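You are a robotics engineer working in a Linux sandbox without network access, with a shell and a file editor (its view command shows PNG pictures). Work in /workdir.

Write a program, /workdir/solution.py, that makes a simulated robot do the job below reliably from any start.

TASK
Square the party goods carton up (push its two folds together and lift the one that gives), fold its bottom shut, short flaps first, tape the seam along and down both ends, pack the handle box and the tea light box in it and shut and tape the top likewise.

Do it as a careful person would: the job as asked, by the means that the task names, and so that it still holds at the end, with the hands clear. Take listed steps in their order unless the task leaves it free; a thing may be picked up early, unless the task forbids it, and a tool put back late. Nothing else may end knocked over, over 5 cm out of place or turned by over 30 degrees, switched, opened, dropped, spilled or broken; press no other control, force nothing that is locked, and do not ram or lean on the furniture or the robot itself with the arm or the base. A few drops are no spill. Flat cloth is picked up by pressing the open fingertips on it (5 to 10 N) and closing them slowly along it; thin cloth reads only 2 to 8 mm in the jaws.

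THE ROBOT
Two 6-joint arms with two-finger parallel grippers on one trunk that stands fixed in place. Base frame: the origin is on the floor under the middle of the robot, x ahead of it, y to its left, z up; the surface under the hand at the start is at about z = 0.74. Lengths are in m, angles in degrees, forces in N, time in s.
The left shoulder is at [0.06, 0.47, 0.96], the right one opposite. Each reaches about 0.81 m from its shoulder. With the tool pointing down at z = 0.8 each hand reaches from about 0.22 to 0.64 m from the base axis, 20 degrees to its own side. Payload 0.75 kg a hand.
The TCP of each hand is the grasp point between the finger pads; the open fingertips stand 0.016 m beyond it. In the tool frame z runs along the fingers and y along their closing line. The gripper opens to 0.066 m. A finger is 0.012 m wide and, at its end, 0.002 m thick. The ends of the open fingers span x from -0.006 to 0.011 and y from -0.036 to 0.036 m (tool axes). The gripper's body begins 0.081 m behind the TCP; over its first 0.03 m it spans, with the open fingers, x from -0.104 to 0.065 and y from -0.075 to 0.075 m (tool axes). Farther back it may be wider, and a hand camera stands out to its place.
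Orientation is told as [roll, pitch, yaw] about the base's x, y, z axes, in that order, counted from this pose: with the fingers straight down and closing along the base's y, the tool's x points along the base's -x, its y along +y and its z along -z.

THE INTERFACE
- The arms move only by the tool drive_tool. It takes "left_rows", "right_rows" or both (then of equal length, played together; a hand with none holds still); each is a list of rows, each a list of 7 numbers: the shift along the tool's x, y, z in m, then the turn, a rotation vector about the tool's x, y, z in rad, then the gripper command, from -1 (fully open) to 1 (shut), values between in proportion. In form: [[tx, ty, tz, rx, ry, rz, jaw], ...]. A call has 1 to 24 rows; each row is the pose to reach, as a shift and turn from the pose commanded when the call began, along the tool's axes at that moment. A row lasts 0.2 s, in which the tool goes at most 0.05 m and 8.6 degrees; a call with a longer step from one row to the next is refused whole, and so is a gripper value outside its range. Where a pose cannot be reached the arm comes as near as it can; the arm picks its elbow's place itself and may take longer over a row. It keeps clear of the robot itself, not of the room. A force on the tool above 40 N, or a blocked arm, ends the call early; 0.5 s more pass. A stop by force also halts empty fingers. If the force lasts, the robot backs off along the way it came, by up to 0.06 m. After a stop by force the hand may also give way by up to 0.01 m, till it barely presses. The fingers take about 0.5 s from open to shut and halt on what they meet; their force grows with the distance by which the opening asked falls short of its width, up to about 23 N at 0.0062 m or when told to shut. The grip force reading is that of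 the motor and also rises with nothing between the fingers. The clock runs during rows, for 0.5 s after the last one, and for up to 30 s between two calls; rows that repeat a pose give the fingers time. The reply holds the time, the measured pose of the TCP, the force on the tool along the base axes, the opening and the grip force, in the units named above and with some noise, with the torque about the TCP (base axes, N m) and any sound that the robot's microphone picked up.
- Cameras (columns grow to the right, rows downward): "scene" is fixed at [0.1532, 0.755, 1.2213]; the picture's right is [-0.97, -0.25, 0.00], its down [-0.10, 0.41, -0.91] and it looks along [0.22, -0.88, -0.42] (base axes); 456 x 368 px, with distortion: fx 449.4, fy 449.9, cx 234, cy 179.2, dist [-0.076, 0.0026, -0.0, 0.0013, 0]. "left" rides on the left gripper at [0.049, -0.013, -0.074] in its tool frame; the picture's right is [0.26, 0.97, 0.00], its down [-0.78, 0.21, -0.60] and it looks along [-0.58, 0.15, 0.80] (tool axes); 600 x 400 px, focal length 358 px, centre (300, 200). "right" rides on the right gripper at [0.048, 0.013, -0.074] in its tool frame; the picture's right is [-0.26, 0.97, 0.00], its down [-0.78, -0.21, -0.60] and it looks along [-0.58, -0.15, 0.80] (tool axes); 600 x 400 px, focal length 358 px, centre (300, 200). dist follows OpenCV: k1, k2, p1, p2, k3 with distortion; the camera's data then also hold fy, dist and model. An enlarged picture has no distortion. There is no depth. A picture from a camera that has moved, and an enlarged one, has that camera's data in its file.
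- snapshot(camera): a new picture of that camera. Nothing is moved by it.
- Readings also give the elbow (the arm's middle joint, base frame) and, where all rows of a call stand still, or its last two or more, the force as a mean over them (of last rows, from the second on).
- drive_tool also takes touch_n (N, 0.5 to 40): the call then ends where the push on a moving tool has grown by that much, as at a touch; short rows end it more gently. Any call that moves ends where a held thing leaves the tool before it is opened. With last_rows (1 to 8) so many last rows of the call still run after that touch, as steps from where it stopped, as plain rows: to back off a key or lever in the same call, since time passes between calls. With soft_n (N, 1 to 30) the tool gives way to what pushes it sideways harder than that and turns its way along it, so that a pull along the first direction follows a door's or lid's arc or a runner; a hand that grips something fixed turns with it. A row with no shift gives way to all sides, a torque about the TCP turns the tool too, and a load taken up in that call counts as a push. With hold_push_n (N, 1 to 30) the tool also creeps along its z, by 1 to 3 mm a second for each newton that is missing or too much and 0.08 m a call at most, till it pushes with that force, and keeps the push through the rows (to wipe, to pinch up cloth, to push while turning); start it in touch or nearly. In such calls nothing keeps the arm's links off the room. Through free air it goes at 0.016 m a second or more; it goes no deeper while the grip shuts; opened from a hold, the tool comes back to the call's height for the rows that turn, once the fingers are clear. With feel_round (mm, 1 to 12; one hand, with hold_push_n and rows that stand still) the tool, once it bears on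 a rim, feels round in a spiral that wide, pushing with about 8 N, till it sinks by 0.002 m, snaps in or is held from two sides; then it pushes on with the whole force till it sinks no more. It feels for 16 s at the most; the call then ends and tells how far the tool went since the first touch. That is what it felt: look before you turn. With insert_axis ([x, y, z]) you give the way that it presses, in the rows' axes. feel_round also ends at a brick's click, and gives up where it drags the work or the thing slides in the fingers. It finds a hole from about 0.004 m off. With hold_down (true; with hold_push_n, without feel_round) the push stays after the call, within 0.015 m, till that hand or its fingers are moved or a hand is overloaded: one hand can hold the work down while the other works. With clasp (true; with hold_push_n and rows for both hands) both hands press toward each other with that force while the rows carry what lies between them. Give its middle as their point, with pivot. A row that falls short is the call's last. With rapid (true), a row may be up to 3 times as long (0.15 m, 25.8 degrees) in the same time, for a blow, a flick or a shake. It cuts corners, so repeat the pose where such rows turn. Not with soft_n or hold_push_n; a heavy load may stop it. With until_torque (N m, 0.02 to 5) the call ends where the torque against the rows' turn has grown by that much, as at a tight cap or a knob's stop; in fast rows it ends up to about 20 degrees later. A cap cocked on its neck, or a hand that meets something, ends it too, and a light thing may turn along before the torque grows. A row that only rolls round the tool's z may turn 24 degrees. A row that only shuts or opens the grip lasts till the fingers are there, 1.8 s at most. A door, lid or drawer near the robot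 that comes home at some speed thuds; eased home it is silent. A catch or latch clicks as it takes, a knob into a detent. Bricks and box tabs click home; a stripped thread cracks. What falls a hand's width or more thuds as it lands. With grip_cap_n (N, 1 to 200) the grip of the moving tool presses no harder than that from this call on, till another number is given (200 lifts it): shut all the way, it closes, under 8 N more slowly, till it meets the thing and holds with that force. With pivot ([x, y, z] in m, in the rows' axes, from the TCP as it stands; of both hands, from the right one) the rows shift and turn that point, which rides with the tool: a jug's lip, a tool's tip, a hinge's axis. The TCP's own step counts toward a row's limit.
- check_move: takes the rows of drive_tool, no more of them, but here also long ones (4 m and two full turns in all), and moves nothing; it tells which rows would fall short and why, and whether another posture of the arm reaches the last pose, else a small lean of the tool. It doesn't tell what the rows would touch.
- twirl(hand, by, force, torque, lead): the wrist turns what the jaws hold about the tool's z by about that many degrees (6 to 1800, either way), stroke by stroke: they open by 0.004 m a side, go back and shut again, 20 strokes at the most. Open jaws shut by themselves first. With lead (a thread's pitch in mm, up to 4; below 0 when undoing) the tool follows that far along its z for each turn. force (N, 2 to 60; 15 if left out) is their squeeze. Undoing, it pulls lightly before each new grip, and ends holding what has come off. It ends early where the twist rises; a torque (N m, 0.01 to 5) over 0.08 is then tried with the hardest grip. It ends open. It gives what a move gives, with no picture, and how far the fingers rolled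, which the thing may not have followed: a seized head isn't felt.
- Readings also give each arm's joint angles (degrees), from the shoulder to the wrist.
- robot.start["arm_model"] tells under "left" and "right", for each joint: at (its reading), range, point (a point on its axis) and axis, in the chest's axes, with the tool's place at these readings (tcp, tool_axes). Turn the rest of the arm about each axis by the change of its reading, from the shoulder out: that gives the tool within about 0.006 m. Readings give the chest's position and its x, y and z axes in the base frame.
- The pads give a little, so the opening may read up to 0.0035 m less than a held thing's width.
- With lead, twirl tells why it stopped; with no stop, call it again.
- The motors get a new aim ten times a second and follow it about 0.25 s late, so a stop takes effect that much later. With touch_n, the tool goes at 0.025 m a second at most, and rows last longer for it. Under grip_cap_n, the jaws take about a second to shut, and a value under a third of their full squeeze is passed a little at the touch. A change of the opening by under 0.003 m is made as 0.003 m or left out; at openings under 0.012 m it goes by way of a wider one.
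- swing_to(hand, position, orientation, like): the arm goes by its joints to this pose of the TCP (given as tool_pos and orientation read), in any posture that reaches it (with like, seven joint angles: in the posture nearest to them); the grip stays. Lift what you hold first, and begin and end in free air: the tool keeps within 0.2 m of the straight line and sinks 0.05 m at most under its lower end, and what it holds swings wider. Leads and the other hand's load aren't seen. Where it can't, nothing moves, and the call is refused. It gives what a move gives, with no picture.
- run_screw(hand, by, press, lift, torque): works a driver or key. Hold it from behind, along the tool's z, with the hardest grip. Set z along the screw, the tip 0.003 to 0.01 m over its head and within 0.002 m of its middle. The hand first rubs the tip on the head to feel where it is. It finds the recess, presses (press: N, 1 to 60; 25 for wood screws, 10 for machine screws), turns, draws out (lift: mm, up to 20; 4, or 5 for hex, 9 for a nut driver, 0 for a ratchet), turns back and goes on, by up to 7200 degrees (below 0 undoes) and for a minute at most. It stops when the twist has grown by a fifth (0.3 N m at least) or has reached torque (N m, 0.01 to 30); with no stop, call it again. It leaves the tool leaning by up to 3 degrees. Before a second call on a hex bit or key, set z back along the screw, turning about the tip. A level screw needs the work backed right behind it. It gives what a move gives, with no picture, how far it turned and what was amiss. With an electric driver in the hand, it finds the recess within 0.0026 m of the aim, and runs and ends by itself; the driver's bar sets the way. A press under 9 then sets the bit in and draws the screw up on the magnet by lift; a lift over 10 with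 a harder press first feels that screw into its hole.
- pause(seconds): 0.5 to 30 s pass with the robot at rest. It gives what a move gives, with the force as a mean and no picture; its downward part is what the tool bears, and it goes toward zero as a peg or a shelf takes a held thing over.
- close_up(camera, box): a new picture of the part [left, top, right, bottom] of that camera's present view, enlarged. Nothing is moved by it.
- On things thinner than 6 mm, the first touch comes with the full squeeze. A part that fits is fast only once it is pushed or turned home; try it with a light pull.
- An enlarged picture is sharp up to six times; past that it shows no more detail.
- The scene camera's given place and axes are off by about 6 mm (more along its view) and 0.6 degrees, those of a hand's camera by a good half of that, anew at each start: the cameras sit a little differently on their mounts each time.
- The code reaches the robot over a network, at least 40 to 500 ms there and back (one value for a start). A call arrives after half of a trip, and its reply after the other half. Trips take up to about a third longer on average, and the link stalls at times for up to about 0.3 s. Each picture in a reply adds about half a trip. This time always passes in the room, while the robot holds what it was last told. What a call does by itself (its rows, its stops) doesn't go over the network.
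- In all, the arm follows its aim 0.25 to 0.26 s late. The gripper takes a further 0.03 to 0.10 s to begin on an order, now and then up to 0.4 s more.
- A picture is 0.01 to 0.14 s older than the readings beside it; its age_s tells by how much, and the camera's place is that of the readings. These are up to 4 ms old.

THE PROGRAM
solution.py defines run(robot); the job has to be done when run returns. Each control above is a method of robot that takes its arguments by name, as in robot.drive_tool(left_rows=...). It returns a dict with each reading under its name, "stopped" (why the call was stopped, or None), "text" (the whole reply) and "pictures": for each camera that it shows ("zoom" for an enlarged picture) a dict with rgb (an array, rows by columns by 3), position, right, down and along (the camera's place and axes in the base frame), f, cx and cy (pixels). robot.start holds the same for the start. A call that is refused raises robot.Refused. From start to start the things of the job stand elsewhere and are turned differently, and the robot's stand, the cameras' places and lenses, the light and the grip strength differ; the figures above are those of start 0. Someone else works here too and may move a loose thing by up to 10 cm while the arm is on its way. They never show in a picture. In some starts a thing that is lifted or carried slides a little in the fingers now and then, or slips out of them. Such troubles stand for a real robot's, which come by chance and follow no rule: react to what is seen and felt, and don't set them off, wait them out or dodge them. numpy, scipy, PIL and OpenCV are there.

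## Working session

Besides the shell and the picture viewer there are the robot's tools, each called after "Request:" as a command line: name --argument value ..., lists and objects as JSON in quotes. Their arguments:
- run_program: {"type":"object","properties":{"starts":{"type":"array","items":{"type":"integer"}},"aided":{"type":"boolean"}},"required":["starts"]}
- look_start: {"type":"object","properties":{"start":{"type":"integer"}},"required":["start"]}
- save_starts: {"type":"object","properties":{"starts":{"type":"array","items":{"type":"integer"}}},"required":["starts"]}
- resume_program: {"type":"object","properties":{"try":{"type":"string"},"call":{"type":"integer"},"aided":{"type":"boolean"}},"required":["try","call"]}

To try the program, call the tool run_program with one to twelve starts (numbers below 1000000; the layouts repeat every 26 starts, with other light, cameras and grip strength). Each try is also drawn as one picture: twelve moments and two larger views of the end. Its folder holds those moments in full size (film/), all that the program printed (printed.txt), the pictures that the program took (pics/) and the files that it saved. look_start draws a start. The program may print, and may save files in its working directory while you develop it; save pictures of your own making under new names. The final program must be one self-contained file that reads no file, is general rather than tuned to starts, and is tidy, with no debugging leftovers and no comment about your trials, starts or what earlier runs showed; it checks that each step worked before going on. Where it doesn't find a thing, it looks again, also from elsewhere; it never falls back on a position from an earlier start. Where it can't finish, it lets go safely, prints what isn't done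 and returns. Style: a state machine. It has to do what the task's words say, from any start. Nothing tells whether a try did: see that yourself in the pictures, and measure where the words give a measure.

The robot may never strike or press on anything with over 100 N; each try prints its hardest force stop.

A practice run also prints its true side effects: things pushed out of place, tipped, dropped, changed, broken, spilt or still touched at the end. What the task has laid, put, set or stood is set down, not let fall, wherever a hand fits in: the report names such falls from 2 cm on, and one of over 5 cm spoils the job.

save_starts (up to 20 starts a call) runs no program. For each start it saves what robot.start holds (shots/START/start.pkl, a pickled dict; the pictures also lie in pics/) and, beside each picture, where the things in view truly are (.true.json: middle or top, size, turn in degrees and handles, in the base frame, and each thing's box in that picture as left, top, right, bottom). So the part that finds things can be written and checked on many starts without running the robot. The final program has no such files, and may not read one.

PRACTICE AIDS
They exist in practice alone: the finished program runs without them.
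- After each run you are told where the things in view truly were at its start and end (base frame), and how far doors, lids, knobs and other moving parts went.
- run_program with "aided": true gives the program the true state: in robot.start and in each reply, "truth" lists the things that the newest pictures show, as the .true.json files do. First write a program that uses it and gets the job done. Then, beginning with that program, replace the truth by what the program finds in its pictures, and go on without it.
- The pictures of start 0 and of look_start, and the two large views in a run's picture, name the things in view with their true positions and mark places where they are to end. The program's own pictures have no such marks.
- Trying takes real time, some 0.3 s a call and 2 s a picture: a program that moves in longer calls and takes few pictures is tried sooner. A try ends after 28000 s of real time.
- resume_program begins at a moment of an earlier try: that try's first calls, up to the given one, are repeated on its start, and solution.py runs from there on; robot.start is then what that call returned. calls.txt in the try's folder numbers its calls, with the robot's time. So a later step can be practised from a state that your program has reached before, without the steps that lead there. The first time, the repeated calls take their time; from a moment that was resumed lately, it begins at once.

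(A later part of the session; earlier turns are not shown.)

```bash
cd /workdir && cat src/c_hands.py src/d_boxes.py
```

```text
# ---------------------------------------------------------------------------- handling the carton

BLANK_MIDDLE = sum(FOLDS.values()) / 2
ROLLING_AXIS = TABLE + 0.235
CLASP = 17
OVERBEND = 135
TWIST = 40

# A way to roll: the left hand's wall, the heights of the walls' middle before and after, the clasp's
# offset from it (ahead, up), the angle, and the hands' twist and droop at the outset.
Way = namedtuple("Way", "wall heights offset angle twist droop")
STAND_UP = Way(0, (TABLE + HALF_WIDTH, RIM_INVERTED - WALL / 2), (-0.03, 0.015), 90, 45, 0)
TURN_OVER = Way(-90, (RIM_INVERTED - WALL / 2, RIM_UPRIGHT - WALL / 2), (0, -0.024), -180, 195, 4)
CARRY_LEVEL = {end: Way(-90, (rim - WALL / 2,) * 2, (0, 0), 0, 15, 0) for end, rim in RIM.items()}

# A pair of flaps: the left hand's wall, its hinge's distance from the middle and height over the rim, how
# far toward the robot the hands pinch and tilt, their outward lean at the outset and the end, and the bend.
Flaps = namedtuple("Flaps", "wall hinge lift nearer tilt leans bend")
SHORT_FLAPS = Flaps(0, HALF_LENGTH - BOARD / 2, 0, -0.01, 15, (0, 24), 72)
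LONG_FLAPS = Flaps(-90, HALF_WIDTH - BOARD / 2, BOARD, 0.03, 25, (6, 33), 60)


def flap_point(carton, outward, hinge, rim, angle, radius, sideways=0.0):
    """A point just off a flap's outer face; outward is its wall's bearing in the carton's frame."""
    wall = Place(carton.x, carton.y, carton.yaw + outward)
    return wall.point(hinge - radius * sind(angle) + 0.003 * cosd(angle), sideways,
                      rim + radius * cosd(angle) + 0.003 * sind(angle))


class CartonWork:
    """The moves that the two hands make on the carton."""

    def __init__(self, arms):
        self.arms = arms

    def drag(self, start, goal, grips):
        """Slides the flat blank under the fingertips; grips says how far along it each hand presses."""
        steps = math.ceil(max(start.distance(goal) / 0.02, abs(goal.yaw - start.yaw) / 4, 1))
        places = [start.toward(goal, share) for share in np.linspace(0, 1, steps + 1)]
        paths = {hand: self.pressing_path(hand, places, along) for hand, along in grips.items()}
        if not all(paths.values()):
            return False
        self.arms.swing(**{hand: shifted(path[0], 0.12 * UP) for hand, path in paths.items()})
        self.arms.move(**{hand: shifted(path[0], 0.015 * UP) for hand, path in paths.items()})
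        pressed = {hand: [pushing(hand, pose, -(10 if pose.R[2, 2] < -cosd(16) else 20) * UP) for pose in path]
                   for hand, path in paths.items()}
        self.arms.move(**{hand: path[0] for hand, path in pressed.items()}, step=0.012)
        self.arms.move(**pressed, step=0.025, hold=2)
        self.arms.move(**{hand: shifted(path[-1], 0.02 * UP) for hand, path in paths.items()}, step=0.015)
        self.arms.move(**{hand: shifted(path[-1], 0.12 * UP) for hand, path in paths.items()})
        return True

    @staticmethod
    def pressing_path(hand, places, along):
        """The most upright hand that reaches a spot of the blank at all of its places, if any does."""
        across = float(np.clip(min(place.x for place in places) - 0.35, -0.05, 0.04))
        points = [place.point(along, across, TABLE + 0.011) for place in places]
        lean = azimuth_of(SHOULDER[hand] - np.mean(points, axis=0))
        for tilt in (5, 15, 23, 30):
            path = [tip_at(point, leaning(lean, tilt), SHUT) for point in points]
            if within_reach(hand, shifted(path[0], 0.12 * UP), *path, shifted(path[-1], 0.12 * UP)):
                return path
        return None

    def raise_fold(self, blank, opening):
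        """Pushes the two folds together and lifts the right one, till the carton lies open on its side.

        That fold gives only when its upper layer is pushed. So the right hand, leaning outward,
        stands on its outer finger, and the opening sets the height of the inner one.
        """
        arms = self.arms
        along = heading(blank.yaw)
        jaws = {"left": SHUT, "right": jaw_for(opening)}
        axes = {hand: leaning(blank.yaw + 90 - 90 * SIDE[hand], 29, -90 * SIDE[hand]) for hand in HANDS}
        inner = {"left": TIP, "right": TIP + vec(0, opening / 2, 0)}
        standing = {"left": TABLE, "right": TABLE + opening * sind(29)}

        def finger(hand, point, inward=0.0, down=0.0):
            force = -inward * SIDE[hand] * along - down * UP
            return pushing(hand, Pose(point - axes[hand] @ inner[hand], axes[hand], jaws[hand]), force)

        def beside(hand, rise, down=0.0):
            return finger(hand, blank.point(FOLDS[hand] + SIDE[hand] * 0.018, 0, standing[hand] + rise), 0, down)

        def where(hand):
            pose = arms.pose(hand)
            return pose.p + pose.R @ inner[hand]

        arms.swing(**{hand: beside(hand, 0.13) for hand in HANDS})
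        arms.both(lambda hand: beside(hand, 0.02))
        for rise in np.arange(0.002, -0.012, -0.003):
            hovering = [hand for hand in HANDS if rise > 0 or arms.force(hand)[2] < 9]
            if hovering:
                arms.move(**{hand: beside(hand, rise, 8) for hand in hovering}, step=0.006)
        floor, stop = where("left")[2], where("right")
        arms.move(right=finger("right", stop, 0, 12))

        def anchor():
            return blank.point(blank.local(where("left"))[0], 0, floor)

        down, track = 6.5, [anchor()]
        while len(track) < 3 or (len(track) < 10 and np.linalg.norm(track[-1] - track[-3]) > 0.003):
            arms.move(left=finger("left", anchor(), 15, down), step=0.008)
            down = float(np.clip(down + 800 * (where("left")[2] - floor - 0.002), 3, 10))
            track.append(anchor())
        self.check_clasp((FOLDS["left"] - FOLDS["right"]) / 2)
        jaws["right"] = jaw_for(opening + 0.004)
        corner = where("left")
        arms.move(left=finger("left", corner, 15, 9), right=finger("right", stop, 20, 10), step=0.006, hold=2)
        arms.move(right=finger("right", where("right") + 0.025 * UP, 21), step=0.005, hold=2)
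        corner, length = where("left"), np.linalg.norm(where("left") - where("right"))

        def lifting(angle, force, down=0.0):
            point = corner - (length - 0.17 + 0.17 * cosd(angle)) * along + (0.006 + 0.17 * sind(angle)) * UP
            inward, _, up = force * unit(corner - point) @ rot_z(blank.yaw)
            return finger("right", point, inward, down - up)

        arms.move(left=finger("left", corner, 11, 8), right=[lifting(20, 18), lifting(30, 14), lifting(38, 11)],
                  step=0.01)
        print("gave", length - np.linalg.norm(where("left") - where("right")))
        gave = np.linalg.norm(where("left") - where("right")) < length - 0.008
        if gave:
            arms.move(left=finger("left", corner, 9, 8), right=lifting(50, 7), step=0.01)
            axes["left"] = leaning(blank.yaw, 45, -90)
            arms.move(left=finger("left", corner, 5, 6), step=0.01)
            arms.move(right=[lifting(angle, 5) for angle in range(55, 106, 5)], step=0.015)
            arms.move(left=finger("left", corner, 1, 2), right=lifting(105, 0, 5), step=0.01)
        else:
            arms.move(right=[lifting(25, 10), lifting(10, 10), lifting(2, 8)], step=0.01)
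        arms.move(left=[finger("left", corner + out * along + up * UP)
                        for out, up in ((0.006, 0.005), (0.028, 0.03), (0.14, 0.25))], step=0.02)
        if gave:
            arms.move(right=[lifting(angle, 0) for angle in range(111, OVERBEND + 1, 4)], step=0.012, hold=2)
            arms.move(right=[lifting(angle, 0) for angle in range(OVERBEND, 110, -4)], step=0.012)
        arms.move(right=[finger("right", where("right") - distance * axes["right"][:, 2])
                         for distance in (0.01, 0.05, 0.15)], step=0.012)

    def roll(self, start, goal, way):
        """Clasps two opposite walls and turns the carton about the line between the hands.

        The hands stay nearly square to the walls, since a fingertip that leans slides off. The open left
        hand meets its wall first and gives the turn; the shut right hand bears on one point opposite.
        """
        arms = self.arms
        half = HALF_WIDTH if way.wall % 180 else HALF_LENGTH
        start_z, goal_z = way.heights
        jaws = {"left": OPEN, "right": SHUT}

        def palm(hand, place, z, angle, outside):
            frame = rot_z(place.yaw + way.wall - 90)
            offset = vec(way.offset[0], SIDE[hand] * (half + outside), way.offset[1])
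            axes = rot_x(SIDE[hand] * way.droop) @ rot_y(way.twist + angle) @ leaning(SIDE[hand] * 90, 90)
            return tip_at(place.point(z=z) + frame @ rot_y(angle) @ offset, frame @ axes, jaws[hand])

        def clasp(hand, place, z, angle):
            force = -SIDE[hand] * CLASP * heading(place.yaw + way.wall)
            return pushing(hand, palm(hand, place, z, angle, 0), force)

        def height(angle):
            return (rot_y(angle) @ vec(way.offset[0], 0, way.offset[1]))[2]

        def tips():
            return np.mean([arms.tip(hand)[2] for hand in HANDS])

        arms.swing(**{hand: palm(hand, start, start_z + 0.2, 0, 0.08) for hand in HANDS})
        arms.both(lambda hand: palm(hand, start, start_z + 0.004, 0, 0.05))
        arms.both(lambda hand: palm(hand, start, start_z + 0.004, 0, 0.01 - 0.02 * SIDE[hand]), step=0.012)
        arms.both(lambda hand: clasp(hand, start, start_z + 0.004, 0), step=0.01, hold=2)
        self.check_clasp(half)
        sag = tips() - start_z - height(0)
        arms.both(lambda hand: [clasp(hand, start.toward(goal, share), start_z + 0.025, 0)
                                for share in np.linspace(0, 1, 6)], step=0.02, turn=5.1, hold=0)
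        arms.both(lambda hand: [clasp(hand, goal, ROLLING_AXIS - height(angle), angle)
                                for angle in np.linspace(0, way.angle, abs(way.angle) // 10 + 1) if way.angle]
                  + [clasp(hand, goal, goal_z + 0.02, way.angle)], step=0.02, turn=5.1)
        self.check_clasp(half)
        drop = tips() - (goal_z + height(way.angle) + sag) + 0.004
        arms.both(lambda hand: shifted(arms.command[hand], -drop * UP), step=0.008)
        arms.both(lambda hand: palm(hand, goal, goal_z + 0.005, way.angle, 0.03), step=0.01)
        arms.both(lambda hand: palm(hand, goal, goal_z + 0.2, way.angle, 0.09))

    def check_clasp(self, half):
        span = np.linalg.norm(self.arms.tip("left") - self.arms.tip("right"))
        print("span", round(span - 2 * half, 4))
        if not -0.028 < span - 2 * half < 0.045:
            raise Trouble("the carton is not between the hands")

    def steer(self, start, goal, rim):
        """Slides and turns the carton, holding it by the long flap that stands nearer to the right hand."""
        arms = self.arms

        def hand(place, rise, jaw):
            point = place.point(0, HALF_WIDTH - BOARD / 2, rim + FLAP - 0.03 + rise)
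            return tip_at(point, leaning(place.yaw + 180, 12), jaw)

        arms.swing(right=hand(start, 0.07, OPEN))
        trim = arms.settle(right=hand(start, 0.07, OPEN))["right"]
        arms.move(right=shifted(hand(start, 0, OPEN), trim), step=0.015)
        arms.grip("right", SHUT, hold=4, grip_cap_n=200)
        self.check_pinch("right")
        steps = math.ceil(max(abs(goal.yaw - start.yaw) / 5, 1))
        arms.move(right=[shifted(hand(start.toward(goal, share), 0.004, SHUT), trim)
                         for share in np.linspace(0, 1, steps + 1)], step=0.015)
        arms.settle(axes=(1, 1, 0), tolerance=0.003, right=hand(goal, 0, SHUT))
        arms.grip("right", OPEN)
        arms.move(right=shifted(arms.command["right"], 0.08 * UP), step=0.025)

    def break_creases(self, flaps, angles, carton, goal, rim):
        """Pinches two opposite flaps, which draws the limp carton square, takes it to goal and bends the flaps in.

        A fresh crease resists and then gives at once, so each flap stays caged between its hand's fingers.
        angles tells how far each hand's flap leans in already.
        """
        arms = self.arms

        def cage(hand, place, angle, rise=0.0, jaw=None):
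            wall, angle = Place(place.x, place.y, place.yaw + flaps.wall + 90 - 90 * SIDE[hand]), max(angle, angles[hand])
            lean = np.interp(angle, (0, flaps.bend), flaps.leans)
            opening = 0.027 * sind(angle + lean) + 0.004 if angle else 0
            point = wall.point(flaps.hinge - 0.058 * sind(angle) - opening / 2 * cosd(lean), flaps.nearer * SIDE[hand],
                               rim + flaps.lift + 0.058 * cosd(angle) + opening / 2 * sind(lean) + rise)
            axes = rot_z(wall.yaw) @ rot_y(lean + 150 * rise) @ leaning(90 * SIDE[hand], flaps.tilt)
            return tip_at(point, axes, jaw_for(opening) if jaw is None else jaw)

        over = {hand: cage(hand, carton, 0, 0.06, OPEN) for hand in HANDS}
        arms.swing(**over)
        trims = arms.settle(**over)
        arms.both(lambda hand: shifted(cage(hand, carton, 0, 0, OPEN), trims[hand]), step=0.02)
        arms.both(lambda hand: shifted(cage(hand, carton, 0), trims[hand]), hold=4, grip_cap_n=200)
        for hand in HANDS:
            if not angles[hand]:
                self.check_pinch(hand)
        arms.both(lambda hand: [shifted(cage(hand, carton.toward(goal, share), 0, 0.002), trims[hand])
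                                for share in np.linspace(0, 1, 5)], step=0.012, turn=4)
        for angle in np.linspace(0, flaps.bend, 10)[1:]:
            arms.both(lambda hand: shifted(cage(hand, goal, angle), trims[hand]), step=0.005, hold=0)
        arms.both(lambda hand: shifted(cage(hand, goal, 40, 0.06), trims[hand]), step=0.02)

    def check_pinch(self, hand):
        print("flap", self.arms.width(hand))
        if not 0.0005 < self.arms.width(hand) < 0.008:
            raise Trouble("the flap is not between the fingers")

    def crease_short_flaps(self, carton, rim):
        """Presses both short flaps in against their walls, so that they stay below the rim when let go.

        The hands are twisted, which lets their bodies sink in between the long flaps. Where the
        carton is out of square, the flaps' corners catch on the rim, and a sway frees them.
        """
        arms = self.arms

        def finger(hand, angle, radius, tilt, sway=0.0):
            outward = 90 - 90 * SIDE[hand]
            point = flap_point(carton, outward, 0.12, rim, angle, radius, sway)
            return tip_at(point, leaning(carton.yaw + outward, tilt, 180 + TWIST * SIDE[hand]), SHUT)

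        def pressing(hand, tilt):
            while stretch(hand, finger(hand, 152 - tilt, 0.05, tilt)) > 0.59:
                tilt += 2
            return pushing(hand, finger(hand, 152 - tilt, 0.05, tilt), 9 * SIDE[hand] * heading(carton.yaw) - 3 * UP)

        arms.swing(**{hand: shifted(finger(hand, 5, 0.06, 25), 0.09 * UP) for hand in HANDS})
        arms.both(lambda hand: finger(hand, 5, 0.065, 25))
        arms.both(lambda hand: [finger(hand, 58, 0.055, 25), finger(hand, 80, 0.048, 22)], step=0.015, hold=0)
        for sway in (0, -0.008, -0.016, 0.008, 0.016, -0.012, -0.024, 0):
            arms.both(lambda hand: pushing(hand, finger(hand, 108, 0.045, 18, sway), -8 * UP), step=0.008, hold=2)
            if max(arms.tip(hand)[2] for hand in HANDS) < rim - 0.006:
                break
        else:
            raise Trouble("the short flaps do not pass the rim")
        arms.both(lambda hand: [finger(hand, 125, 0.045, 10), finger(hand, 140, 0.045, 8)], step=0.015, hold=0)
        for lean in (0, 13, -13, 0):
            arms.both(lambda hand: pressing(hand, lean * SIDE[hand] if lean else 5), step=0.012, turn=4, hold=3)
        arms.both(lambda hand: [finger(hand, angle, 0.045, 6) for angle in (135, 110, 85)]
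                  + [shifted(finger(hand, 85, 0.04, 5), 0.04 * UP), shifted(finger(hand, 85, 0.03, 25), 0.12 * UP)],
                  step=0.02)

    def shut_long_flaps(self, carton, rim):
        """Folds both long flaps down and leaves the left hand astride the seam, holding them."""
        arms = self.arms

        def fingers(hand, angle, radius=0.058, tilt=45, rise=0.0):
            outward, sideways = -90 * SIDE[hand], 0.03 * (hand == "right")
            point = flap_point(carton, outward, 0.085, rim + BOARD, angle, radius, sideways) + rise * UP
            return tip_at(point, leaning(carton.yaw + outward, tilt), OPEN)

        arms.swing(**{hand: fingers(hand, -10, 0.07, 55, 0.05) for hand in HANDS})
        arms.both(lambda hand: fingers(hand, -5, 0.066, 55))
        arms.both(lambda hand: [fingers(hand, 30, 0.064, 50), fingers(hand, 50, 0.062)]
                  + [fingers(hand, angle) for angle in (62, 74, 85)] + [pushing(hand, fingers(hand, 90), -14 * UP)],
                  step=0.012)
        arms.move(left=[fingers("left", angle) for angle in (75, 55, 35)] + [fingers("left", 20, tilt=52, rise=0.04)],
                  step=0.02)
        self.hold_seam(carton, rim + BOARD)
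        arms.move(right=[fingers("right", 90, rise=0.02), fingers("right", 30, 0.08, rise=0.02),
                         fingers("right", -45, 0.09, rise=0.06)], step=0.02)

    def hold_seam(self, carton, top):
        """Brings the left hand down astride the near end of the seam, taking the left flap along."""
        arms = self.arms

        def astride(across, height):
            return tip_at(carton.point(0.078, across, top + height), leaning(carton.yaw - 22, 30), OPEN)

        arms.swing(left=astride(-0.05, 0.10))
        arms.move(left=astride(-0.04, 0.06))
        trim = arms.settle(axes=(1, 1, 0), left=astride(-0.04, 0.06))["left"]
        arms.move(left=[shifted(astride(*stage), trim) for stage in ((-0.02, 0.04), (-0.008, 0.025), (0, 0.008))],
                  step=0.012)
        arms.move(left=pushing("left", shifted(astride(0, 0), trim), -13 * UP), step=0.01)

    def lift_left(self):
        """Takes the left hand off the carton's top and to the side."""
        lifted = shifted(self.arms.pose("left", OPEN), 0.025 * UP)
        self.arms.move(left=[lifted, shifted(lifted, vec(0.02, 0.2, 0.04))], step=0.025)

    def watch_from_left(self, carton, top):
        """Turns the left hand's camera on the carton's top from the side, clear of the gun's way."""
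        sight, camera = unit(vec(-0.34, 0.12, 0.93)), vec(0.049, -0.013, -0.074)
        axes = leaning(86, 60, 180)
        self.arms.swing(left=Pose(carton.point(-0.015, 0, top) - axes @ (0.37 * sight + camera), axes, OPEN))

    def steady(self, carton, top):
        """Presses on the left flap from the side, clear of the seam, so that the carton does not slide."""
        arms = self.arms

        def fingers(across, height):
            return tip_at(carton.point(0, across, top + height), leaning(carton.yaw - 90, 30, 180), OPEN)

        arms.swing(left=fingers(-0.2, 0.06))
        arms.move(left=fingers(-0.056, 0.015), step=0.025)
        trim = arms.settle(axes=(1, 1, 0), left=fingers(-0.056, 0.015))["left"]
        arms.move(left=pushing("left", shifted(fingers(-0.066, 0), trim), -18 * UP), step=0.01)


# ---------------------------------------------------------------------------- handling the boxes

Grasp = namedtuple("Grasp", "flip pitch roll skew offset")
PACKING_PITCH, PACKING_LEAN, DOUBT = 18, 22, 0.012
ANY_GRASP = sorted((Grasp(*choice) for choice in itertools.product(
    (0, 180), range(-40, 51, 10), range(-20, 21, 10), range(-20, 21, 10), (0, 0.02, -0.02, 0.04, -0.04))),
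    key=lambda grasp: abs(grasp.pitch - 10) + 3 * abs(grasp.roll) + 4 * abs(grasp.skew) + 700 * abs(grasp.offset))
PACKING_GRASPS = [Grasp(flip, PACKING_PITCH, 0, 0, 0) for flip in (0, 180)]


def grasp_pose(name, place, grasp, rise=0.0, jaw=OPEN):
    frame = rot_z(place.yaw + grasp.flip + grasp.skew) @ rot_x(grasp.roll)
    point = place.point(grasp.offset, 0, TABLE + BOX_SIZES[name][2] - 0.01)
    return Pose(point + rise * frame @ UP, frame @ rot_y(-grasp.pitch) @ TOOL_DOWN, jaw)


def clear_of_robot(pose):
    """Whether the gripper's body stays off the plate that the robot stands on."""
    body = pose.p + np.array(list(itertools.product((-0.104, 0.065), (-0.075, 0.075), (-0.081, -0.111)))) @ pose.R.T
    return not np.any((body[:, 0] < 0.18) & (body[:, 2] < 0.84))


def can_grasp(name, place, grasp, doubt=0.0):
    """Whether the left hand can take the box, even if it lies by doubt off its place and is turned a little."""
    if BOX_SIZES[name][1] / cosd(grasp.skew) + 0.012 * abs(sind(grasp.skew)) > 0.058:
        return False
    offsets = [(0, 0, 0)] + [doubt * vec(*heading(angle)[:2], turn) for angle in range(0, 360, 90)
                             for turn in (-300, 300) if doubt]
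    paths = ([grasp_pose(name, Place(*(vec(*place) + offset)), grasp, rise) for rise in (0.1, 0)] for offset in offsets)
    return all(within_reach("left", *path) and clear_of_robot(path[-1]) for path in paths)


def packing_grasp(name, place, doubt=0.0):
    return next((grasp for grasp in PACKING_GRASPS if can_grasp(name, place, grasp, doubt)), None)


def gap_between(outline, other):
    """The clear distance between two rectangles, below zero where they overlap."""
    gaps = []
    for one, two in ((outline, other), (other, outline)):
        for corner, neighbour in zip(one, np.roll(one, 1, axis=0)):
            gaps.append(((two - corner) @ unit(corner - neighbour)).min())
    return max(gaps)


class BoxWork:
    """The moves that the left hand makes with the boxes."""

    def __init__(self, arms, eyes):
        self.arms, self.eyes = arms, eyes
        self.name = self.taken_from = self.height = None

    def pick(self, name, place, grasp):
        """Takes a box, looking again on the way down, and notes the height that the hand reads at the grip."""
        arms = self.arms
        arms.swing(left=grasp_pose(name, place, grasp, 0.12))
        for rise in (0.12, 0.04):
            for _ in range(3):
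                arms.move(left=grasp_pose(name, place, grasp, rise))
                trim = arms.settle(left=grasp_pose(name, place, grasp, rise))["left"]
                before, place = place, self.eyes.box_below(name, place)
                if posture("left", grasp_pose(name, place, grasp)) is None:
                    raise Trouble(f"the {name} has moved out of reach")
                if before.distance(place) < 0.015:
                    break
        for rise in (0.03, 0):
            arms.move(left=shifted(grasp_pose(name, place, grasp, rise), trim), step=0.012)
            if rise:
                trim = arms.settle(left=grasp_pose(name, place, grasp, rise))["left"]
        if arms.pose("left").p[2] > grasp_pose(name, place, grasp).p[2] + 0.012:
            raise Trouble(f"a finger has landed on the {name}")
        arms.grip("left", SHUT, hold=5, grip_cap_n=14)
        self.name, self.taken_from, self.height = name, (place, grasp), arms.pose("left").p[2]
        arms.move(left=shifted(grasp_pose(name, place, grasp, 0.1, SHUT), trim), step=0.02)
        self.check_grip()

    def holds(self):
        return self.name is not None and 0.03 < self.arms.width("left") < BOX_SIZES[self.name][1] + 0.006

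    def check_grip(self):
        if not self.holds():
            raise Dropped(f"the {self.name} is not in the hand")

    def release(self, jaw=OPEN):
        self.arms.grip("left", jaw)
        self.name = None

    def put(self, place, grasp):
        """Sets the held box down on the table."""
        arms, name = self.arms, self.name
        arms.swing(left=grasp_pose(name, place, grasp, 0.1, SHUT), step=0.025, turn=6)
        arms.move(left=grasp_pose(name, place, grasp, 0.025, SHUT), step=0.02)
        self.check_grip()
        arms.move(left=shifted(arms.command["left"], (self.height - 0.005 - arms.pose("left").p[2]) * UP), step=0.008)
        self.release()
        arms.move(left=grasp_pose(name, place, grasp, 0.12), step=0.025)

    def set_down(self):
        """Puts a box that is still in the hand back where it was taken."""
        if self.holds():
            place, grasp = self.taken_from
            hand = self.arms.pose("left", SHUT)
            if hand.p[1] < place.y - 0.05:
                hand = shifted(hand, max(0, RIM_UPRIGHT + FLAP + 0.06 - hand.p[2]) * UP)
                self.arms.move(left=[hand, shifted(hand, vec(0, place.y - hand.p[1], 0))], step=0.02)
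            self.put(place, grasp)
        self.name = None

    def pack(self, carton, lean):
        """Lowers the held box into the carton and sets it down with the hand at lean, which takes it to one side.

        The gripper's body is nearly as wide as the carton, so its ends pass the flaps' edges one after the other.
        """
        arms, width = self.arms, BOX_SIZES[self.name][1]
        brim, floor = RIM_UPRIGHT + FLAP, self.height + 2 * BOARD + width / 2 * abs(sind(lean))
        ajar = jaw_for(min(width + 0.012, 0.066))

        def at(z, lean=PACKING_LEAN, across=0.0, jaw=SHUT):
            for more in range(10):
                axes = rot_z(carton.yaw + 180) @ rot_x(lean) @ rot_y(-PACKING_PITCH - more) @ TOOL_DOWN
                pose = Pose(vec(*(carton.point(0.018, across) + 0.09 * axes[:, 2])[:2], z), axes, jaw)
                if stretch("left", pose) < 0.59:
                    break
            return pose

        def lower(*path):
            arms.move(left=[shifted(pose, trim) for pose in path], step=0.012)
            lag = arms.pose("left").p[2] - path[-1].p[2]
            print("pack lag", round(lag, 4))
            if lag > 0.025:
                raise Trouble("the hand does not get into the carton")
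            trim[2] -= np.clip(lag, -0.008, 0.008)

        over = at(brim + 0.06, across=0.018)
        arms.swing(left=shifted(over, 0.29 * heading(carton.yaw)), step=0.025, turn=6)
        arms.move(left=over, step=0.025)
        trim = arms.settle(left=over)["left"]
        self.check_grip()
        lower(at(brim, across=0.018), at(brim - 0.025, across=-0.018))
        lower(at(brim - 0.068, across=-0.018))
        lower(at(brim - 0.072, across=0.018), at(brim - 0.118, across=0.018))
        lower(at(brim - 0.12), at(brim - 0.12, lean), at(floor + 0.025, lean))
        arms.move(left=shifted(arms.command["left"], (floor - 0.008 - arms.pose("left").p[2]) * UP), step=0.008)
        print("pack", self.name, arms.pose("left").p[2] - floor, carton.local(arms.pose("left").p))
        if arms.pose("left").p[2] > floor + 0.016:
            raise Trouble(f"the {self.name} does not come down on the carton's floor")
        self.release(ajar)
        arms.move(left=[shifted(at(brim - 0.11, side, jaw=ajar), trim) for side in (lean, PACKING_LEAN)]
                  + [at(brim + 0.06, jaw=OPEN)], step=0.02)

    def look_into(self, carton):
        sight, camera = unit(vec(-0.47, 0.12, 0.88)), vec(0.049, -0.013, -0.074)
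        axes = leaning(carton.yaw, 32, 180)
        self.arms.swing(left=Pose(carton.point(z=TABLE) - axes @ (0.4 * sight + camera), axes, OPEN))
```

```bash
cd /workdir && ls runs | tail -20 && cat runs/115_start0/tape.txt 2>/dev/null | head -80
```

```text
109_start19
109_start21
109_start3
109_start7
110_start7
111_start7
112_start0
112_start13
112_start21
112_start22
112_start3
112_start7
113_start0
113_start13
113_start14
113_start19
113_start3
113_start7
114_start7
115_start0
[250] (123 -33 57) side -0 read (109 -1 -9) est (107 0) true*(111 -2 12) lean 67 C(379 -122 165.0) F(-6 5 2) T1.03 w24.6  rip
[253] (131 -33 57) side -0 read (118 -2 -9) est (115 -1) true*(120 -3 12) lean 67 C(379 -122 165.0) F(-6 4 2) T0.79 w24.6 
[256] (139 -33 57) side -0 read (139 2 -32) est (137 4) true*(173 8 -65) lean 47 C(379 -122 165.0) F(-5 5 -6) T-0.37 w23.2 
[259] (139 -14 57) side -0 read (140 1 -18) est (137 3) true*(173 6 -52) lean 47 C(379 -122 165.0) F(-0 0 -8) T-0.49 w23.2 
[262] (127 -14 57) side 7 read (129 9 -15) est (127 10) true*(161 13 -46) lean 48 C(379 -122 165.0) F(8 -8 -6) T-0.31 w23.2 
[265] (120 -14 57) side 7 read (121 11 -16) est (119 13) true*(155 18 -49) lean 48 C(379 -122 165.0) F(8 -7 -5) T-0.44 w23.2 
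[268] (113 -14 57) side 7 read (115 12 -17) est (113 13) true*(148 18 -50) lean 47 C(379 -122 165.0) F(7 -8 -6) T-0.44 w23.2 
[271] (106 -14 57) side 7 read (108 11 -17) est (106 12) true*(141 16 -50) lean 47 C(379 -122 165.0) F(7 -8 -5) T-0.41 w23.2 
[274] (99 -14 57) side 7 read (103 10 -17) est (101 12) true*(135 17 -50) lean 47 C(379 -122 165.0) F(7 -8 -5) T-0.48 w23.0 
[277] (92 -14 57) side 7 read (103 9 -20) est (100 11) true*(136 16 -51) lean 47 C(379 -122 165.0) F(9 -7 -4) T-0.74 w23.0 
[280] (85 -14 57) side 7 read (100 7 -21) est (98 9) true*(136 19 -55) lean 45 C(379 -122 165.0) F(9 -7 -4) T-0.90 w23.4 
[283] (82 -26 57) side 7 read (99 7 -31) est (97 9) true*(136 18 -66) lean 45 C(379 -122 165.0) F(7 -4 -3) T-1.03 w23.4 
[286] (81 -38 57) side 7 read (99 6 -40) est (96 7) true*(134 17 -73) lean 45 C(379 -122 165.0) F(6 0 1) T-1.02 w23.4 
[289] (81 -50 57) side 7 read (98 7 -51) est (96 8) true*(135 18 -86) lean 44 C(379 -122 165.0) F(5 -1 -1) T-1.10 w23.4 
[292] (80 -62 57) side 7 read (98 5 -62) est (95 6) true*(136 15 -98) lean 44 C(379 -122 165.0) F(5 0 -1) T-1.02 w23.4 
[295] (144 -62 57) side 7 read (141 10 -60) est (138 12) true*(178 22 -95) lean 46 C(379 -122 165.0) F(-6 6 -3) T-0.47 w23.4  snap
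[298] (139 -14 57) side 7 read (138 10 -20) est (135 24) true*(173 22 -54) lean 47 C(379 -122 165.0) F(0 -1 -8) T-0.45 w23.4 
[301] (127 -14 57) side -6 read (126 2 -20) est (124 16) true*(160 13 -53) lean 47 C(379 -122 165.0) F(1 0 -7) T-0.51 w23.4 
[304] (120 -14 57) side -6 read (123 -2 -18) est (121 13) true*(158 8 -52) lean 47 C(379 -122 165.0) F(7 -7 -5) T-0.46 w23.4 
[307] (113 -14 57) side -6 read (115 -3 -18) est (113 12) true*(149 10 -51) lean 47 C(379 -122 165.0) F(8 -8 -5) T-0.44 w23.4 
[310] (106 -14 57) side -6 read (108 -1 -18) est (106 14) true*(143 10 -51) lean 47 C(379 -122 165.0) F(6 -9 -5) T-0.46 w23.4 
[313] (99 -14 57) side -6 read (102 -1 -19) est (99 13) true*(137 12 -52) lean 47 C(379 -122 165.0) F(6 -8 -6) T-0.45 w23.4 
[316] (92 -14 57) side -6 read (101 -3 -21) est (99 12) true*(135 7 -53) lean 47 C(379 -122 165.0) F(8 -8 -5) T-0.62 w23.4 
[319] (85 -14 57) side -6 read (100 -6 -23) est (98 9) true*(136 8 -57) lean 45 C(379 -122 165.0) F(9 -8 -4) T-0.93 w23.4 
[322] (82 -26 57) side -6 read (100 -8 -32) est (97 6) true*(135 3 -66) lean 45 C(379 -122 165.0) F(8 -3 -3) T-1.01 w23.4 
[325] (82 -38 57) side -6 read (99 -8 -39) est (96 6) true*(136 3 -74) lean 44 C(379 -122 165.0) F(5 -1 -0) T-0.97 w23.4 
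[328] (81 -50 57) side -6 read (99 -8 -50) est (96 6) true*(134 3 -84) lean 45 C(379 -122 165.0) F(6 -0 -0) T-0.99 w23.4 
[331] (81 -62 57) side -6 read (98 -10 -63) est (95 5) true*(134 2 -98) lean 45 C(379 -122 165.0) F(5 -1 -0) T-0.99 w23.4 
[334] (144 -62 57) side -6 read (141 -2 -61) est (139 12) true*(178 8 -96) lean 46 C(379 -122 165.0) F(-7 6 -5) T-0.46 w23.4 
[337] (139 -14 57) side -6 read (140 -3 -20) est (138 -14) true*(175 9 -54) lean 47 C(379 -122 165.0) F(1 -1 -8) T-0.42 w23.4 
[340] (127 -14 57) side 19 read (126 19 -16) est (124 8) true*(161 31 -50) lean 47 C(379 -122 165.0) F(5 -8 -5) T-0.44 w23.4 
[343] (120 -14 57) side 19 read (121 21 -16) est (119 10) true*(156 33 -51) lean 47 C(379 -122 165.0) F(7 -8 -5) T-0.32 w23.4 
[346] (113 -14 57) side 19 read (115 22 -17) est (113 11) true*(149 36 -51) lean 47 C(379 -122 165.0) F(7 -7 -4) T-0.43 w23.4 
[349] (106 -14 57) side 19 read (108 23 -17) est (106 11) true*(142 34 -50) lean 47 C(379 -122 165.0) F(6 -7 -5) T-0.42 w23.4 
[352] (99 -14 57) side 19 read (101 22 -17) est (99 10) true*(137 33 -51) lean 47 C(379 -122 165.0) F(7 -7 -5) T-0.45 w23.4 
[355] (92 -14 57) side 19 read (101 20 -19) est (98 9) true*(137 33 -53) lean 46 C(379 -122 165.0) F(10 -7 -5) T-0.72 w23.4 
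[358] (85 -14 57) side 19 read (100 19 -21) est (98 8) true*(136 33 -55) lean 45 C(379 -122 165.0) F(10 -7 -4) T-0.93 w23.4 
[361] (82 -26 57) side 19 read (99 17 -31) est (97 6) true*(136 29 -66) lean 45 C(379 -122 165.0) F(8 -4 -2) T-1.02 w23.4 
[364] (81 -38 57) side 19 read (98 17 -39) est (96 6) true*(137 29 -74) lean 44 C(379 -122 165.0) F(6 1 -1) T-1.05 w23.4 
[367] (80 -50 57) side 19 read (98 16 -51) est (95 4) true*(136 28 -86) lean 44 C(379 -122 165.0) F(6 -1 -1) T-1.06 w23.4 
[370] (80 -62 57) side 19 read (97 15 -62) est (95 4) true*(135 27 -96) lean 44 C(379 -122 165.0) F(6 -0 -1) T-1.07 w23.4 
[373] (144 -62 57) side 19 read (141 21 -58) est (138 10) true*(178 31 -94) lean 46 C(379 -122 165.0) F(-6 5 -4) T-0.52 w23.4 
[376] (139 -14 57) side 19 read (139 21 -20) est (137 49) true*(175 32 -54) lean 47 C(379 -122 165.0) F(0 -1 -10) T-0.49 w23.4 
[379] (127 -14 57) side -19 read (127 -12 -15) est (124 15) true*(162 -2 -49) lean 46 C(379 -122 165.0) F(-4 6 -5) T-0.49 w23.4 
[382] (120 -14 57) side -19 read (123 -15 -16) est (121 12) true*(158 -2 -50) lean 46 C(379 -122 165.0) F(4 -5 -3) T-0.49 w23.4 
[385] (113 -14 57) side -19 read (115 -16 -20) est (113 12) true*(149 -3 -53) lean 47 C(379 -122 165.0) F(7 -8 -4) T-0.48 w23.4 
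[388] (106 -14 57) side -19 read (108 -16 -21) est (106 12) true*(142 -2 -55) lean 47 C(379 -122 165.0) F(7 -9 -5) T-0.44 w23.4 
[391] (99 -14 57) side -19 read (101 -15 -21) est (99 12) true*(134 -3 -54) lean 47 C(379 -122 165.0) F(6 -9 -6) T-0.48 w23.4 
[394] (92 -14 57) side -19 read (100 -18 -22) est (98 10) true*(136 -4 -56) lean 46 C(379 -122 165.0) F(8 -7 -5) T-0.68 w23.4 
[397] (85 -14 57) side -19 read (100 -20 -24) est (97 7) true*(135 -7 -58) lean 45 C(379 -122 165.0) F(10 -8 -4) T-0.89 w23.4 
[400] (78 -14 57) side -19 read (99 -22 -26) est (96 6) true*(135 -8 -60) lean 45 C(379 -122 165.0) F(11 -8 -4) T-1.08 w23.4  rip
[403] (81 -26 57) side -19 read (98 -21 -31) est (96 7) true*(133 -8 -65) lean 45 C(379 -122 165.0) F(7 -3 -1) T-1.02 w23.4 
[406] (80 -38 57) side -19 read (97 -21 -41) est (95 7) true*(134 -7 -76) lean 44 C(379 -122 165.0) F(5 -1 0) T-0.99 w23.5 
[409] (79 -50 57) side -19 read (97 -21 -53) est (95 7) true*(134 -7 -88) lean 44 C(379 -122 165.0) F(5 -1 0) T-1.01 w23.5 
[412] (79 -62 57) side -19 read (97 -21 -64) est (94 7) true*(134 -7 -100) lean 44 C(379 -122 165.0) F(5 -0 -1) T-0.95 w23.5 
[415] (144 -62 57) side -19 read (143 -17 -62) est (141 11) true*(179 -3 -97) lean 46 C(379 -122 165.0) F(-6 6 -4) T-0.45 w23.4 
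[418] (139 -14 57) side -19 read (139 -15 -21) est (137 -40) true*(174 -2 -56) lean 47 C(379 -122 165.0) F(0 -1 -9) T-0.46 w23.4 
[421] (127 -14 57) side 32 read (129 32 -16) est (126 7) true*(165 44 -51) lean 47 C(379 -122 165.0) F(6 -7 -5) T-0.43 w23.4 
[424] (120 -14 57) side 32 read (122 34 -15) est (120 10) true*(159 48 -50) lean 47 C(379 -122 165.0) F(7 -7 -4) T-0.36 w23.4 
[427] (113 -14 57) side 32 read (115 35 -16) est (113 11) true*(152 49 -50) lean 47 C(379 -122 165.0) F(7 -7 -5) T-0.43 w23.4 
[430] (106 -14 57) side 32 read (108 35 -16) est (106 11) true*(144 48 -50) lean 47 C(379 -122 165.0) F(7 -7 -6) T-0.44 w23.4 
[433] (99 -14 57) side 32 read (101 35 -16) est (99 11) true*(137 49 -51) lean 47 C(379 -122 165.0) F(6 -7 -5) T-0.42 w23.4 
[436] (92 -14 57) side 32 read (100 34 -19) est (98 10) true*(137 47 -54) lean 46 C(379 -122 165.0) F(9 -6 -5) T-0.65 w23.4 
[439] (85 -14 57) side 32 read (99 31 -22) est (97 7) true*(136 45 -56) lean 45 C(379 -122 165.0) F(11 -6 -4) T-0.93 w23.4 
[442] (78 -14 57) side 32 read (98 30 -24) est (95 5) true*(135 44 -58) lean 45 C(379 -122 165.0) F(10 -6 -4) T-1.19 w23.7 
[445] (80 -26 57) side 32 read (97 30 -29) est (95 5) true*(135 44 -64) lean 44 C(379 -122 165.0) F(6 -0 -0) T-1.03 w23.7 
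[448] (79 -38 57) side 32 read (96 29 -39) est (94 5) true*(137 43 -76) lean 44 C(379 -122 165.0) F(6 -0 -0) T-1.05 w23.7 
[451] (78 -50 57) side 32 read (96 29 -51) est (94 4) true*(137 44 -88) lean 43 C(379 -122 165.0) F(6 0 0) T-1.11 w23.7 
[454] (78 -62 57) side 32 read (96 28 -63) est (93 4) true*(136 43 -100) lean 44 C(379 -122 165.0) F(5 -1 0) T-1.05 w23.7 
[457] (144 -62 57) side 32 read (141 33 -62) est (139 8) true*(181 45 -100) lean 46 C(379 -122 165.0) F(-6 6 -5) T-0.54 w23.5 
[460] (190 70 46) side 32 read (193 32 68) est (191 59) true*(231 45 41) lean 37 C(379 -122 165.0) F(-3 2 -9) T-0.37 w23.5  snap
```

```bash
cd /workdir && for s in 14 19; do echo == $s; awk '/ 57\)/' runs/113_start$s/tape.txt | cut -c1-150; done; ls runs/113_start19 | head -100 | tr '\n' ' '
```

```text
== 14
[268] (114 -55 57) side 7 read (96 6 -27) est (83 -1)  T1.14 w23.0  rip
[269] (132 -53 57) side 8 read (116 7 -26) est (102 -0)  T0.96 w23.0  rip
[270] (140 -52 57) side 8 read (126 7 -26) est (112 -0)  T1.00 w23.0 
[271] (148 -52 57) side 8 read (147 10 -48) est (133 3)  T-0.34 w21.8 
[272] (148 -14 57) side 8 read (146 11 -17) est (132 4)  T-0.46 w21.8 
[273] (136 -14 57) side 15 read (135 18 -14) est (122 11)  T-0.36 w21.7 
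[274] (129 -14 57) side 15 read (133 17 -16) est (119 10)  T-0.54 w21.7 
[275] (122 -14 57) side 15 read (132 14 -16) est (119 7)  T-0.68 w21.8 
[276] (115 -14 57) side 15 read (130 13 -18) est (116 6)  T-0.82 w21.8  rip
[277] (108 -14 57) side 15 read (124 13 -19) est (111 6)  T-0.91 w22.3 
[278] (106 -26 57) side 15 read (123 11 -26) est (109 4)  T-0.93 w22.4  rip
[279] (105 -38 57) side 15 read (120 11 -37) est (106 4)  T-0.94 w22.6  rip
[280] (102 -50 57) side 15 read (119 11 -50) est (105 4)  T-0.94 w22.7 
[281] (101 -62 57) side 15 read (118 10 -62) est (104 3)  T-0.96 w22.7 
[282] (153 -62 57) side 15 read (149 15 -59) est (135 8)  T-0.44 w22.8 
[534] (112 -57 57) side 12 read (95 9 -25) est (83 -1)  T0.91 w23.2  rip
[535] (130 -57 57) side 13 read (113 9 -26) est (102 -1)  T1.07 w23.2  rip
[536] (138 -55 57) side 14 read (121 11 -25) est (110 1)  T0.95 w23.2 
[537] (146 -55 57) side 14 read (142 16 -47) est (130 5)  T-0.37 w21.7 
[538] (146 -14 57) side 14 read (141 16 -16) est (130 6)  T-0.48 w21.7 
[539] (134 -14 57) side 19 read (130 21 -12) est (118 11)  T-0.31 w21.7 
[540] (127 -14 57) side 19 read (128 21 -13) est (116 10)  T-0.48 w21.7 
[541] (120 -14 57) side 19 read (128 20 -15) est (116 9)  T-0.67 w21.7 
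[542] (113 -14 57) side 19 read (126 18 -15) est (115 7)  T-0.78 w21.8  rip
[543] (106 -14 57) side 19 read (122 17 -15) est (111 6)  T-0.91 w22.2 
[544] (104 -26 57) side 19 read (121 14 -22) est (109 3)  T-0.89 w22.3 
[545] (103 -38 57) side 19 read (120 13 -33) est (108 2)  T-0.91 w22.3  rip
[546] (102 -50 57) side 19 read (119 13 -45) est (107 2)  T-0.90 w22.3  rip
[547] (101 -62 57) side 19 read (118 13 -56) est (106 2)  T-0.94 w22.3 
[548] (151 -62 57) side 19 read (146 21 -55) est (134 10)  T-0.52 w22.4 
== 19
[197] (104 -54 57) side 2 read (87 2 -22) est (75 2)  T1.30 w23.8  rip
[198] (122 -49 57) side -0 read (107 -1 -22) est (95 -1)  T1.10 w23.8  rip
[199] (130 -47 57) side 0 read (118 -1 -22) est (106 0)  T0.93 w23.8  rip
[200] (138 -47 57) side 0 read (126 -2 -22) est (114 -1)  T0.93 w23.8 
[201] (146 -47 57) side 0 read (146 3 -41) est (134 4)  T-0.37 w23.0 
[202] (146 -14 57) side 0 read (146 3 -15) est (134 4)  T-0.49 w23.0 
[203] (134 -14 57) side 8 read (136 10 -14) est (124 11)  T-0.39 w23.0 
[204] (127 -14 57) side 8 read (128 11 -14) est (117 12)  T-0.48 w23.0 
[205] (120 -14 57) side 8 read (123 10 -15) est (111 11)  T-0.49 w23.0 
[206] (113 -14 57) side 8 read (123 9 -17) est (111 10)  T-0.83 w23.0 
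[207] (106 -14 57) side 8 read (121 6 -19) est (109 7)  T-0.96 w23.2  rip
[208] (99 -14 57) side 8 read (119 4 -20) est (107 5)  T-1.10 w23.7 
[209] (101 -26 57) side 8 read (118 5 -27) est (106 6)  T-1.04 w23.7 
[210] (100 -38 57) side 8 read (118 5 -38) est (106 6)  T-1.06 w23.7  rip
[211] (100 -50 57) side 8 read (117 5 -51) est (105 5)  T-1.08 w23.7 
[212] (99 -62 57) side 8 read (117 4 -62) est (105 4)  T-1.07 w23.7 
[213] (151 -62 57) side 8 read (148 11 -58) est (136 12)  T-0.48 w23.7 
[214] (146 -14 57) side 8 read (145 12 -16) est (133 25)  T-0.49 w23.7 
[215] (134 -14 57) side -7 read (133 1 -15) est (122 15)  T-0.44 w23.7 
[216] (127 -14 57) side -7 read (129 -3 -16) est (117 11)  T-0.47 w23.7 
[217] (120 -14 57) side -7 read (123 -3 -17) est (111 11)  T-0.49 w23.7 
[218] (113 -14 57) side -7 read (119 -4 -17) est (107 10)  T-0.56 w23.7 
[219] (106 -14 57) side -7 read (118 -6 -19) est (106 8)  T-0.84 w23.7 
[220] (99 -14 57) side -7 read (118 -9 -22) est (106 5)  T-1.09 w23.7  rip
[221] (100 -26 57) side -7 read (117 -8 -29) est (105 5)  T-1.07 w23.7  rip
[222] (99 -38 57) side -7 read (117 -9 -39) est (105 4)  T-0.96 w23.7 
[223] (99 -50 57) side -7 read (116 -11 -50) est (105 3)  T-1.09 w23.7 
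[224] (98 -62 57) side -7 read (116 -11 -62) est (104 3)  T-1.05 w23.7 
[225] (151 -62 57) side -7 read (148 -3 -58) est (137 10)  T-0.47 w23.7 
[493] (111 -58 57) side 17 read (95 18 -28) est (76 3)  T1.02 w23.8  rip
[494] (129 -57 57) side 15 read (114 14 -28) est (95 -2)  T1.04 w23.8  rip
[495] (137 -55 57) side 17 read (122 16 -28) est (103 0)  T0.94 w23.8 
[496] (145 -55 57) side 17 read (129 16 -28) est (110 0)  T0.97 w23.8 
[497] (153 -55 57) side 17 read (150 19 -47) est (131 3)  T-0.32 w22.7 
[498] (153 -14 57) side 17 read (148 20 -15) est (128 5)  T-0.50 w22.7 
[499] (141 -14 57) side 23 read (138 27 -12) est (118 11)  T-0.35 w22.7 
[500] (134 -14 57) side 23 read (131 28 -11) est (111 12)  T-0.40 w22.7 
[501] (127 -14 57) side 23 read (129 25 -13) est (110 10)  T-0.53 w22.7 
[502] (120 -14 57) side 23 read (127 23 -14) est (108 7)  T-0.69 w23.0 
[503] (113 -14 57) side 23 read (125 22 -16) est (106 6)  T-0.83 w23.4  rip
[504] (106 -14 57) side 23 read (122 21 -17) est (102 5)  T-0.92 w24.0 
[505] (104 -26 57) side 23 read (121 18 -21) est (102 2)  T-0.91 w24.0 
[506] (103 -38 57) side 23 read (121 16 -33) est (101 1)  T-1.00 w24.0  rip
[507] (103 -50 57) side 23 read (120 16 -45) est (100 0)  T-0.98 w24.0 
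[508] (102 -62 57) side 23 read (119 15 -57) est (100 -1)  T-0.96 w24.0  snap, rip
[509] (158 -62 57) side 23 read (152 25 -55) est (132 9)  T-0.50 w24.0 
at_000_survey.pkl at_003_make_room.pkl at_007_place_blank.pkl at_017_place_blank.pkl at_021_square_up.pkl at_042_stand_up.pkl at_056_check_standing.pkl at_060_break_short_flaps.pkl at_080_break_short_flaps.pkl at_084_crease_short_flaps.pkl at_094_check_short_flaps.pkl at_098_turn_for_taping.pkl at_109_turn_for_taping.pkl at_113_fold_long_flaps.pkl at_130_take_gun.pkl at_149_tape_far_end.pkl at_177_tape_seam.pkl at_198_tape_near_end.pkl at_227_check_tape.pkl at_230_return_gun.pkl at_238_check_gun_home.pkl at_241_turn_over.pkl at_258_turn_back.pkl at_269_turn_back.pkl at_281_turn_back.pkl at_285_pack.pkl at_314_check_packed.pkl at_317_pack.pkl at_348_check_packed.pkl at_351_break_short_flaps.pkl at_371_break_short_flaps.pkl at_375_crease_short_flaps.pkl at_385_check_short_flaps.pkl at_389_turn_for_taping.pkl at_400_turn_for_taping.pkl at_412_turn_for_taping.pkl at_416_fold_long_flaps.pkl at_433_take_gun.pkl at_451_tape_far_end.pkl at_473_tape_seam.pkl at_494_tape_near_end.pkl at_511_check_tape.pkl at_514_return_gun.pkl at_522_check_gun_home.pkl at_525_finish.pkl calls.txt film film.png log.txt look_003_gun.pkl look_007_boxes.pkl look_011_lying.pkl look_021_lying.pkl look_046_lying.pkl look_060_stands.pkl look_064_standing.pkl look_084_standing.pkl look_098_short_flaps.pkl look_102_standing.pkl look_113_standing.pkl look_130_standing.pkl look_133_gun.pkl look_139_gun_below.pkl look_153_roller.pkl look_156_roller.pkl look_180_roller_on_top.pkl look_182_roller_on_top.pkl look_184_roller_on_top.pkl look_186_roller_on_top.pkl look_188_roller_on_top.pkl look_190_roller_on_top.pkl look_192_roller_on_top.pkl look_230_bare_seam.pkl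 look_241_gun.pkl look_246_standing.pkl look_262_standing.pkl look_273_standing.pkl look_285_standing.pkl look_289_standing.pkl look_292_boxes.pkl look_296_box_below.pkl look_299_box_below.pkl look_317_packed.pkl look_322_standing.pkl look_325_boxes.pkl look_330_box_below.pkl look_333_box_below.pkl look_351_packed.pkl look_356_standing.pkl look_375_standing.pkl look_389_short_flaps.pkl look_393_standing.pkl look_404_standing.pkl look_416_standing.pkl look_433_standing.pkl look_436_gun.pkl look_441_gun_below.pkl look_455_roller.pkl look_458_roller.pkl look_476_roller_on_top.pkl 
```

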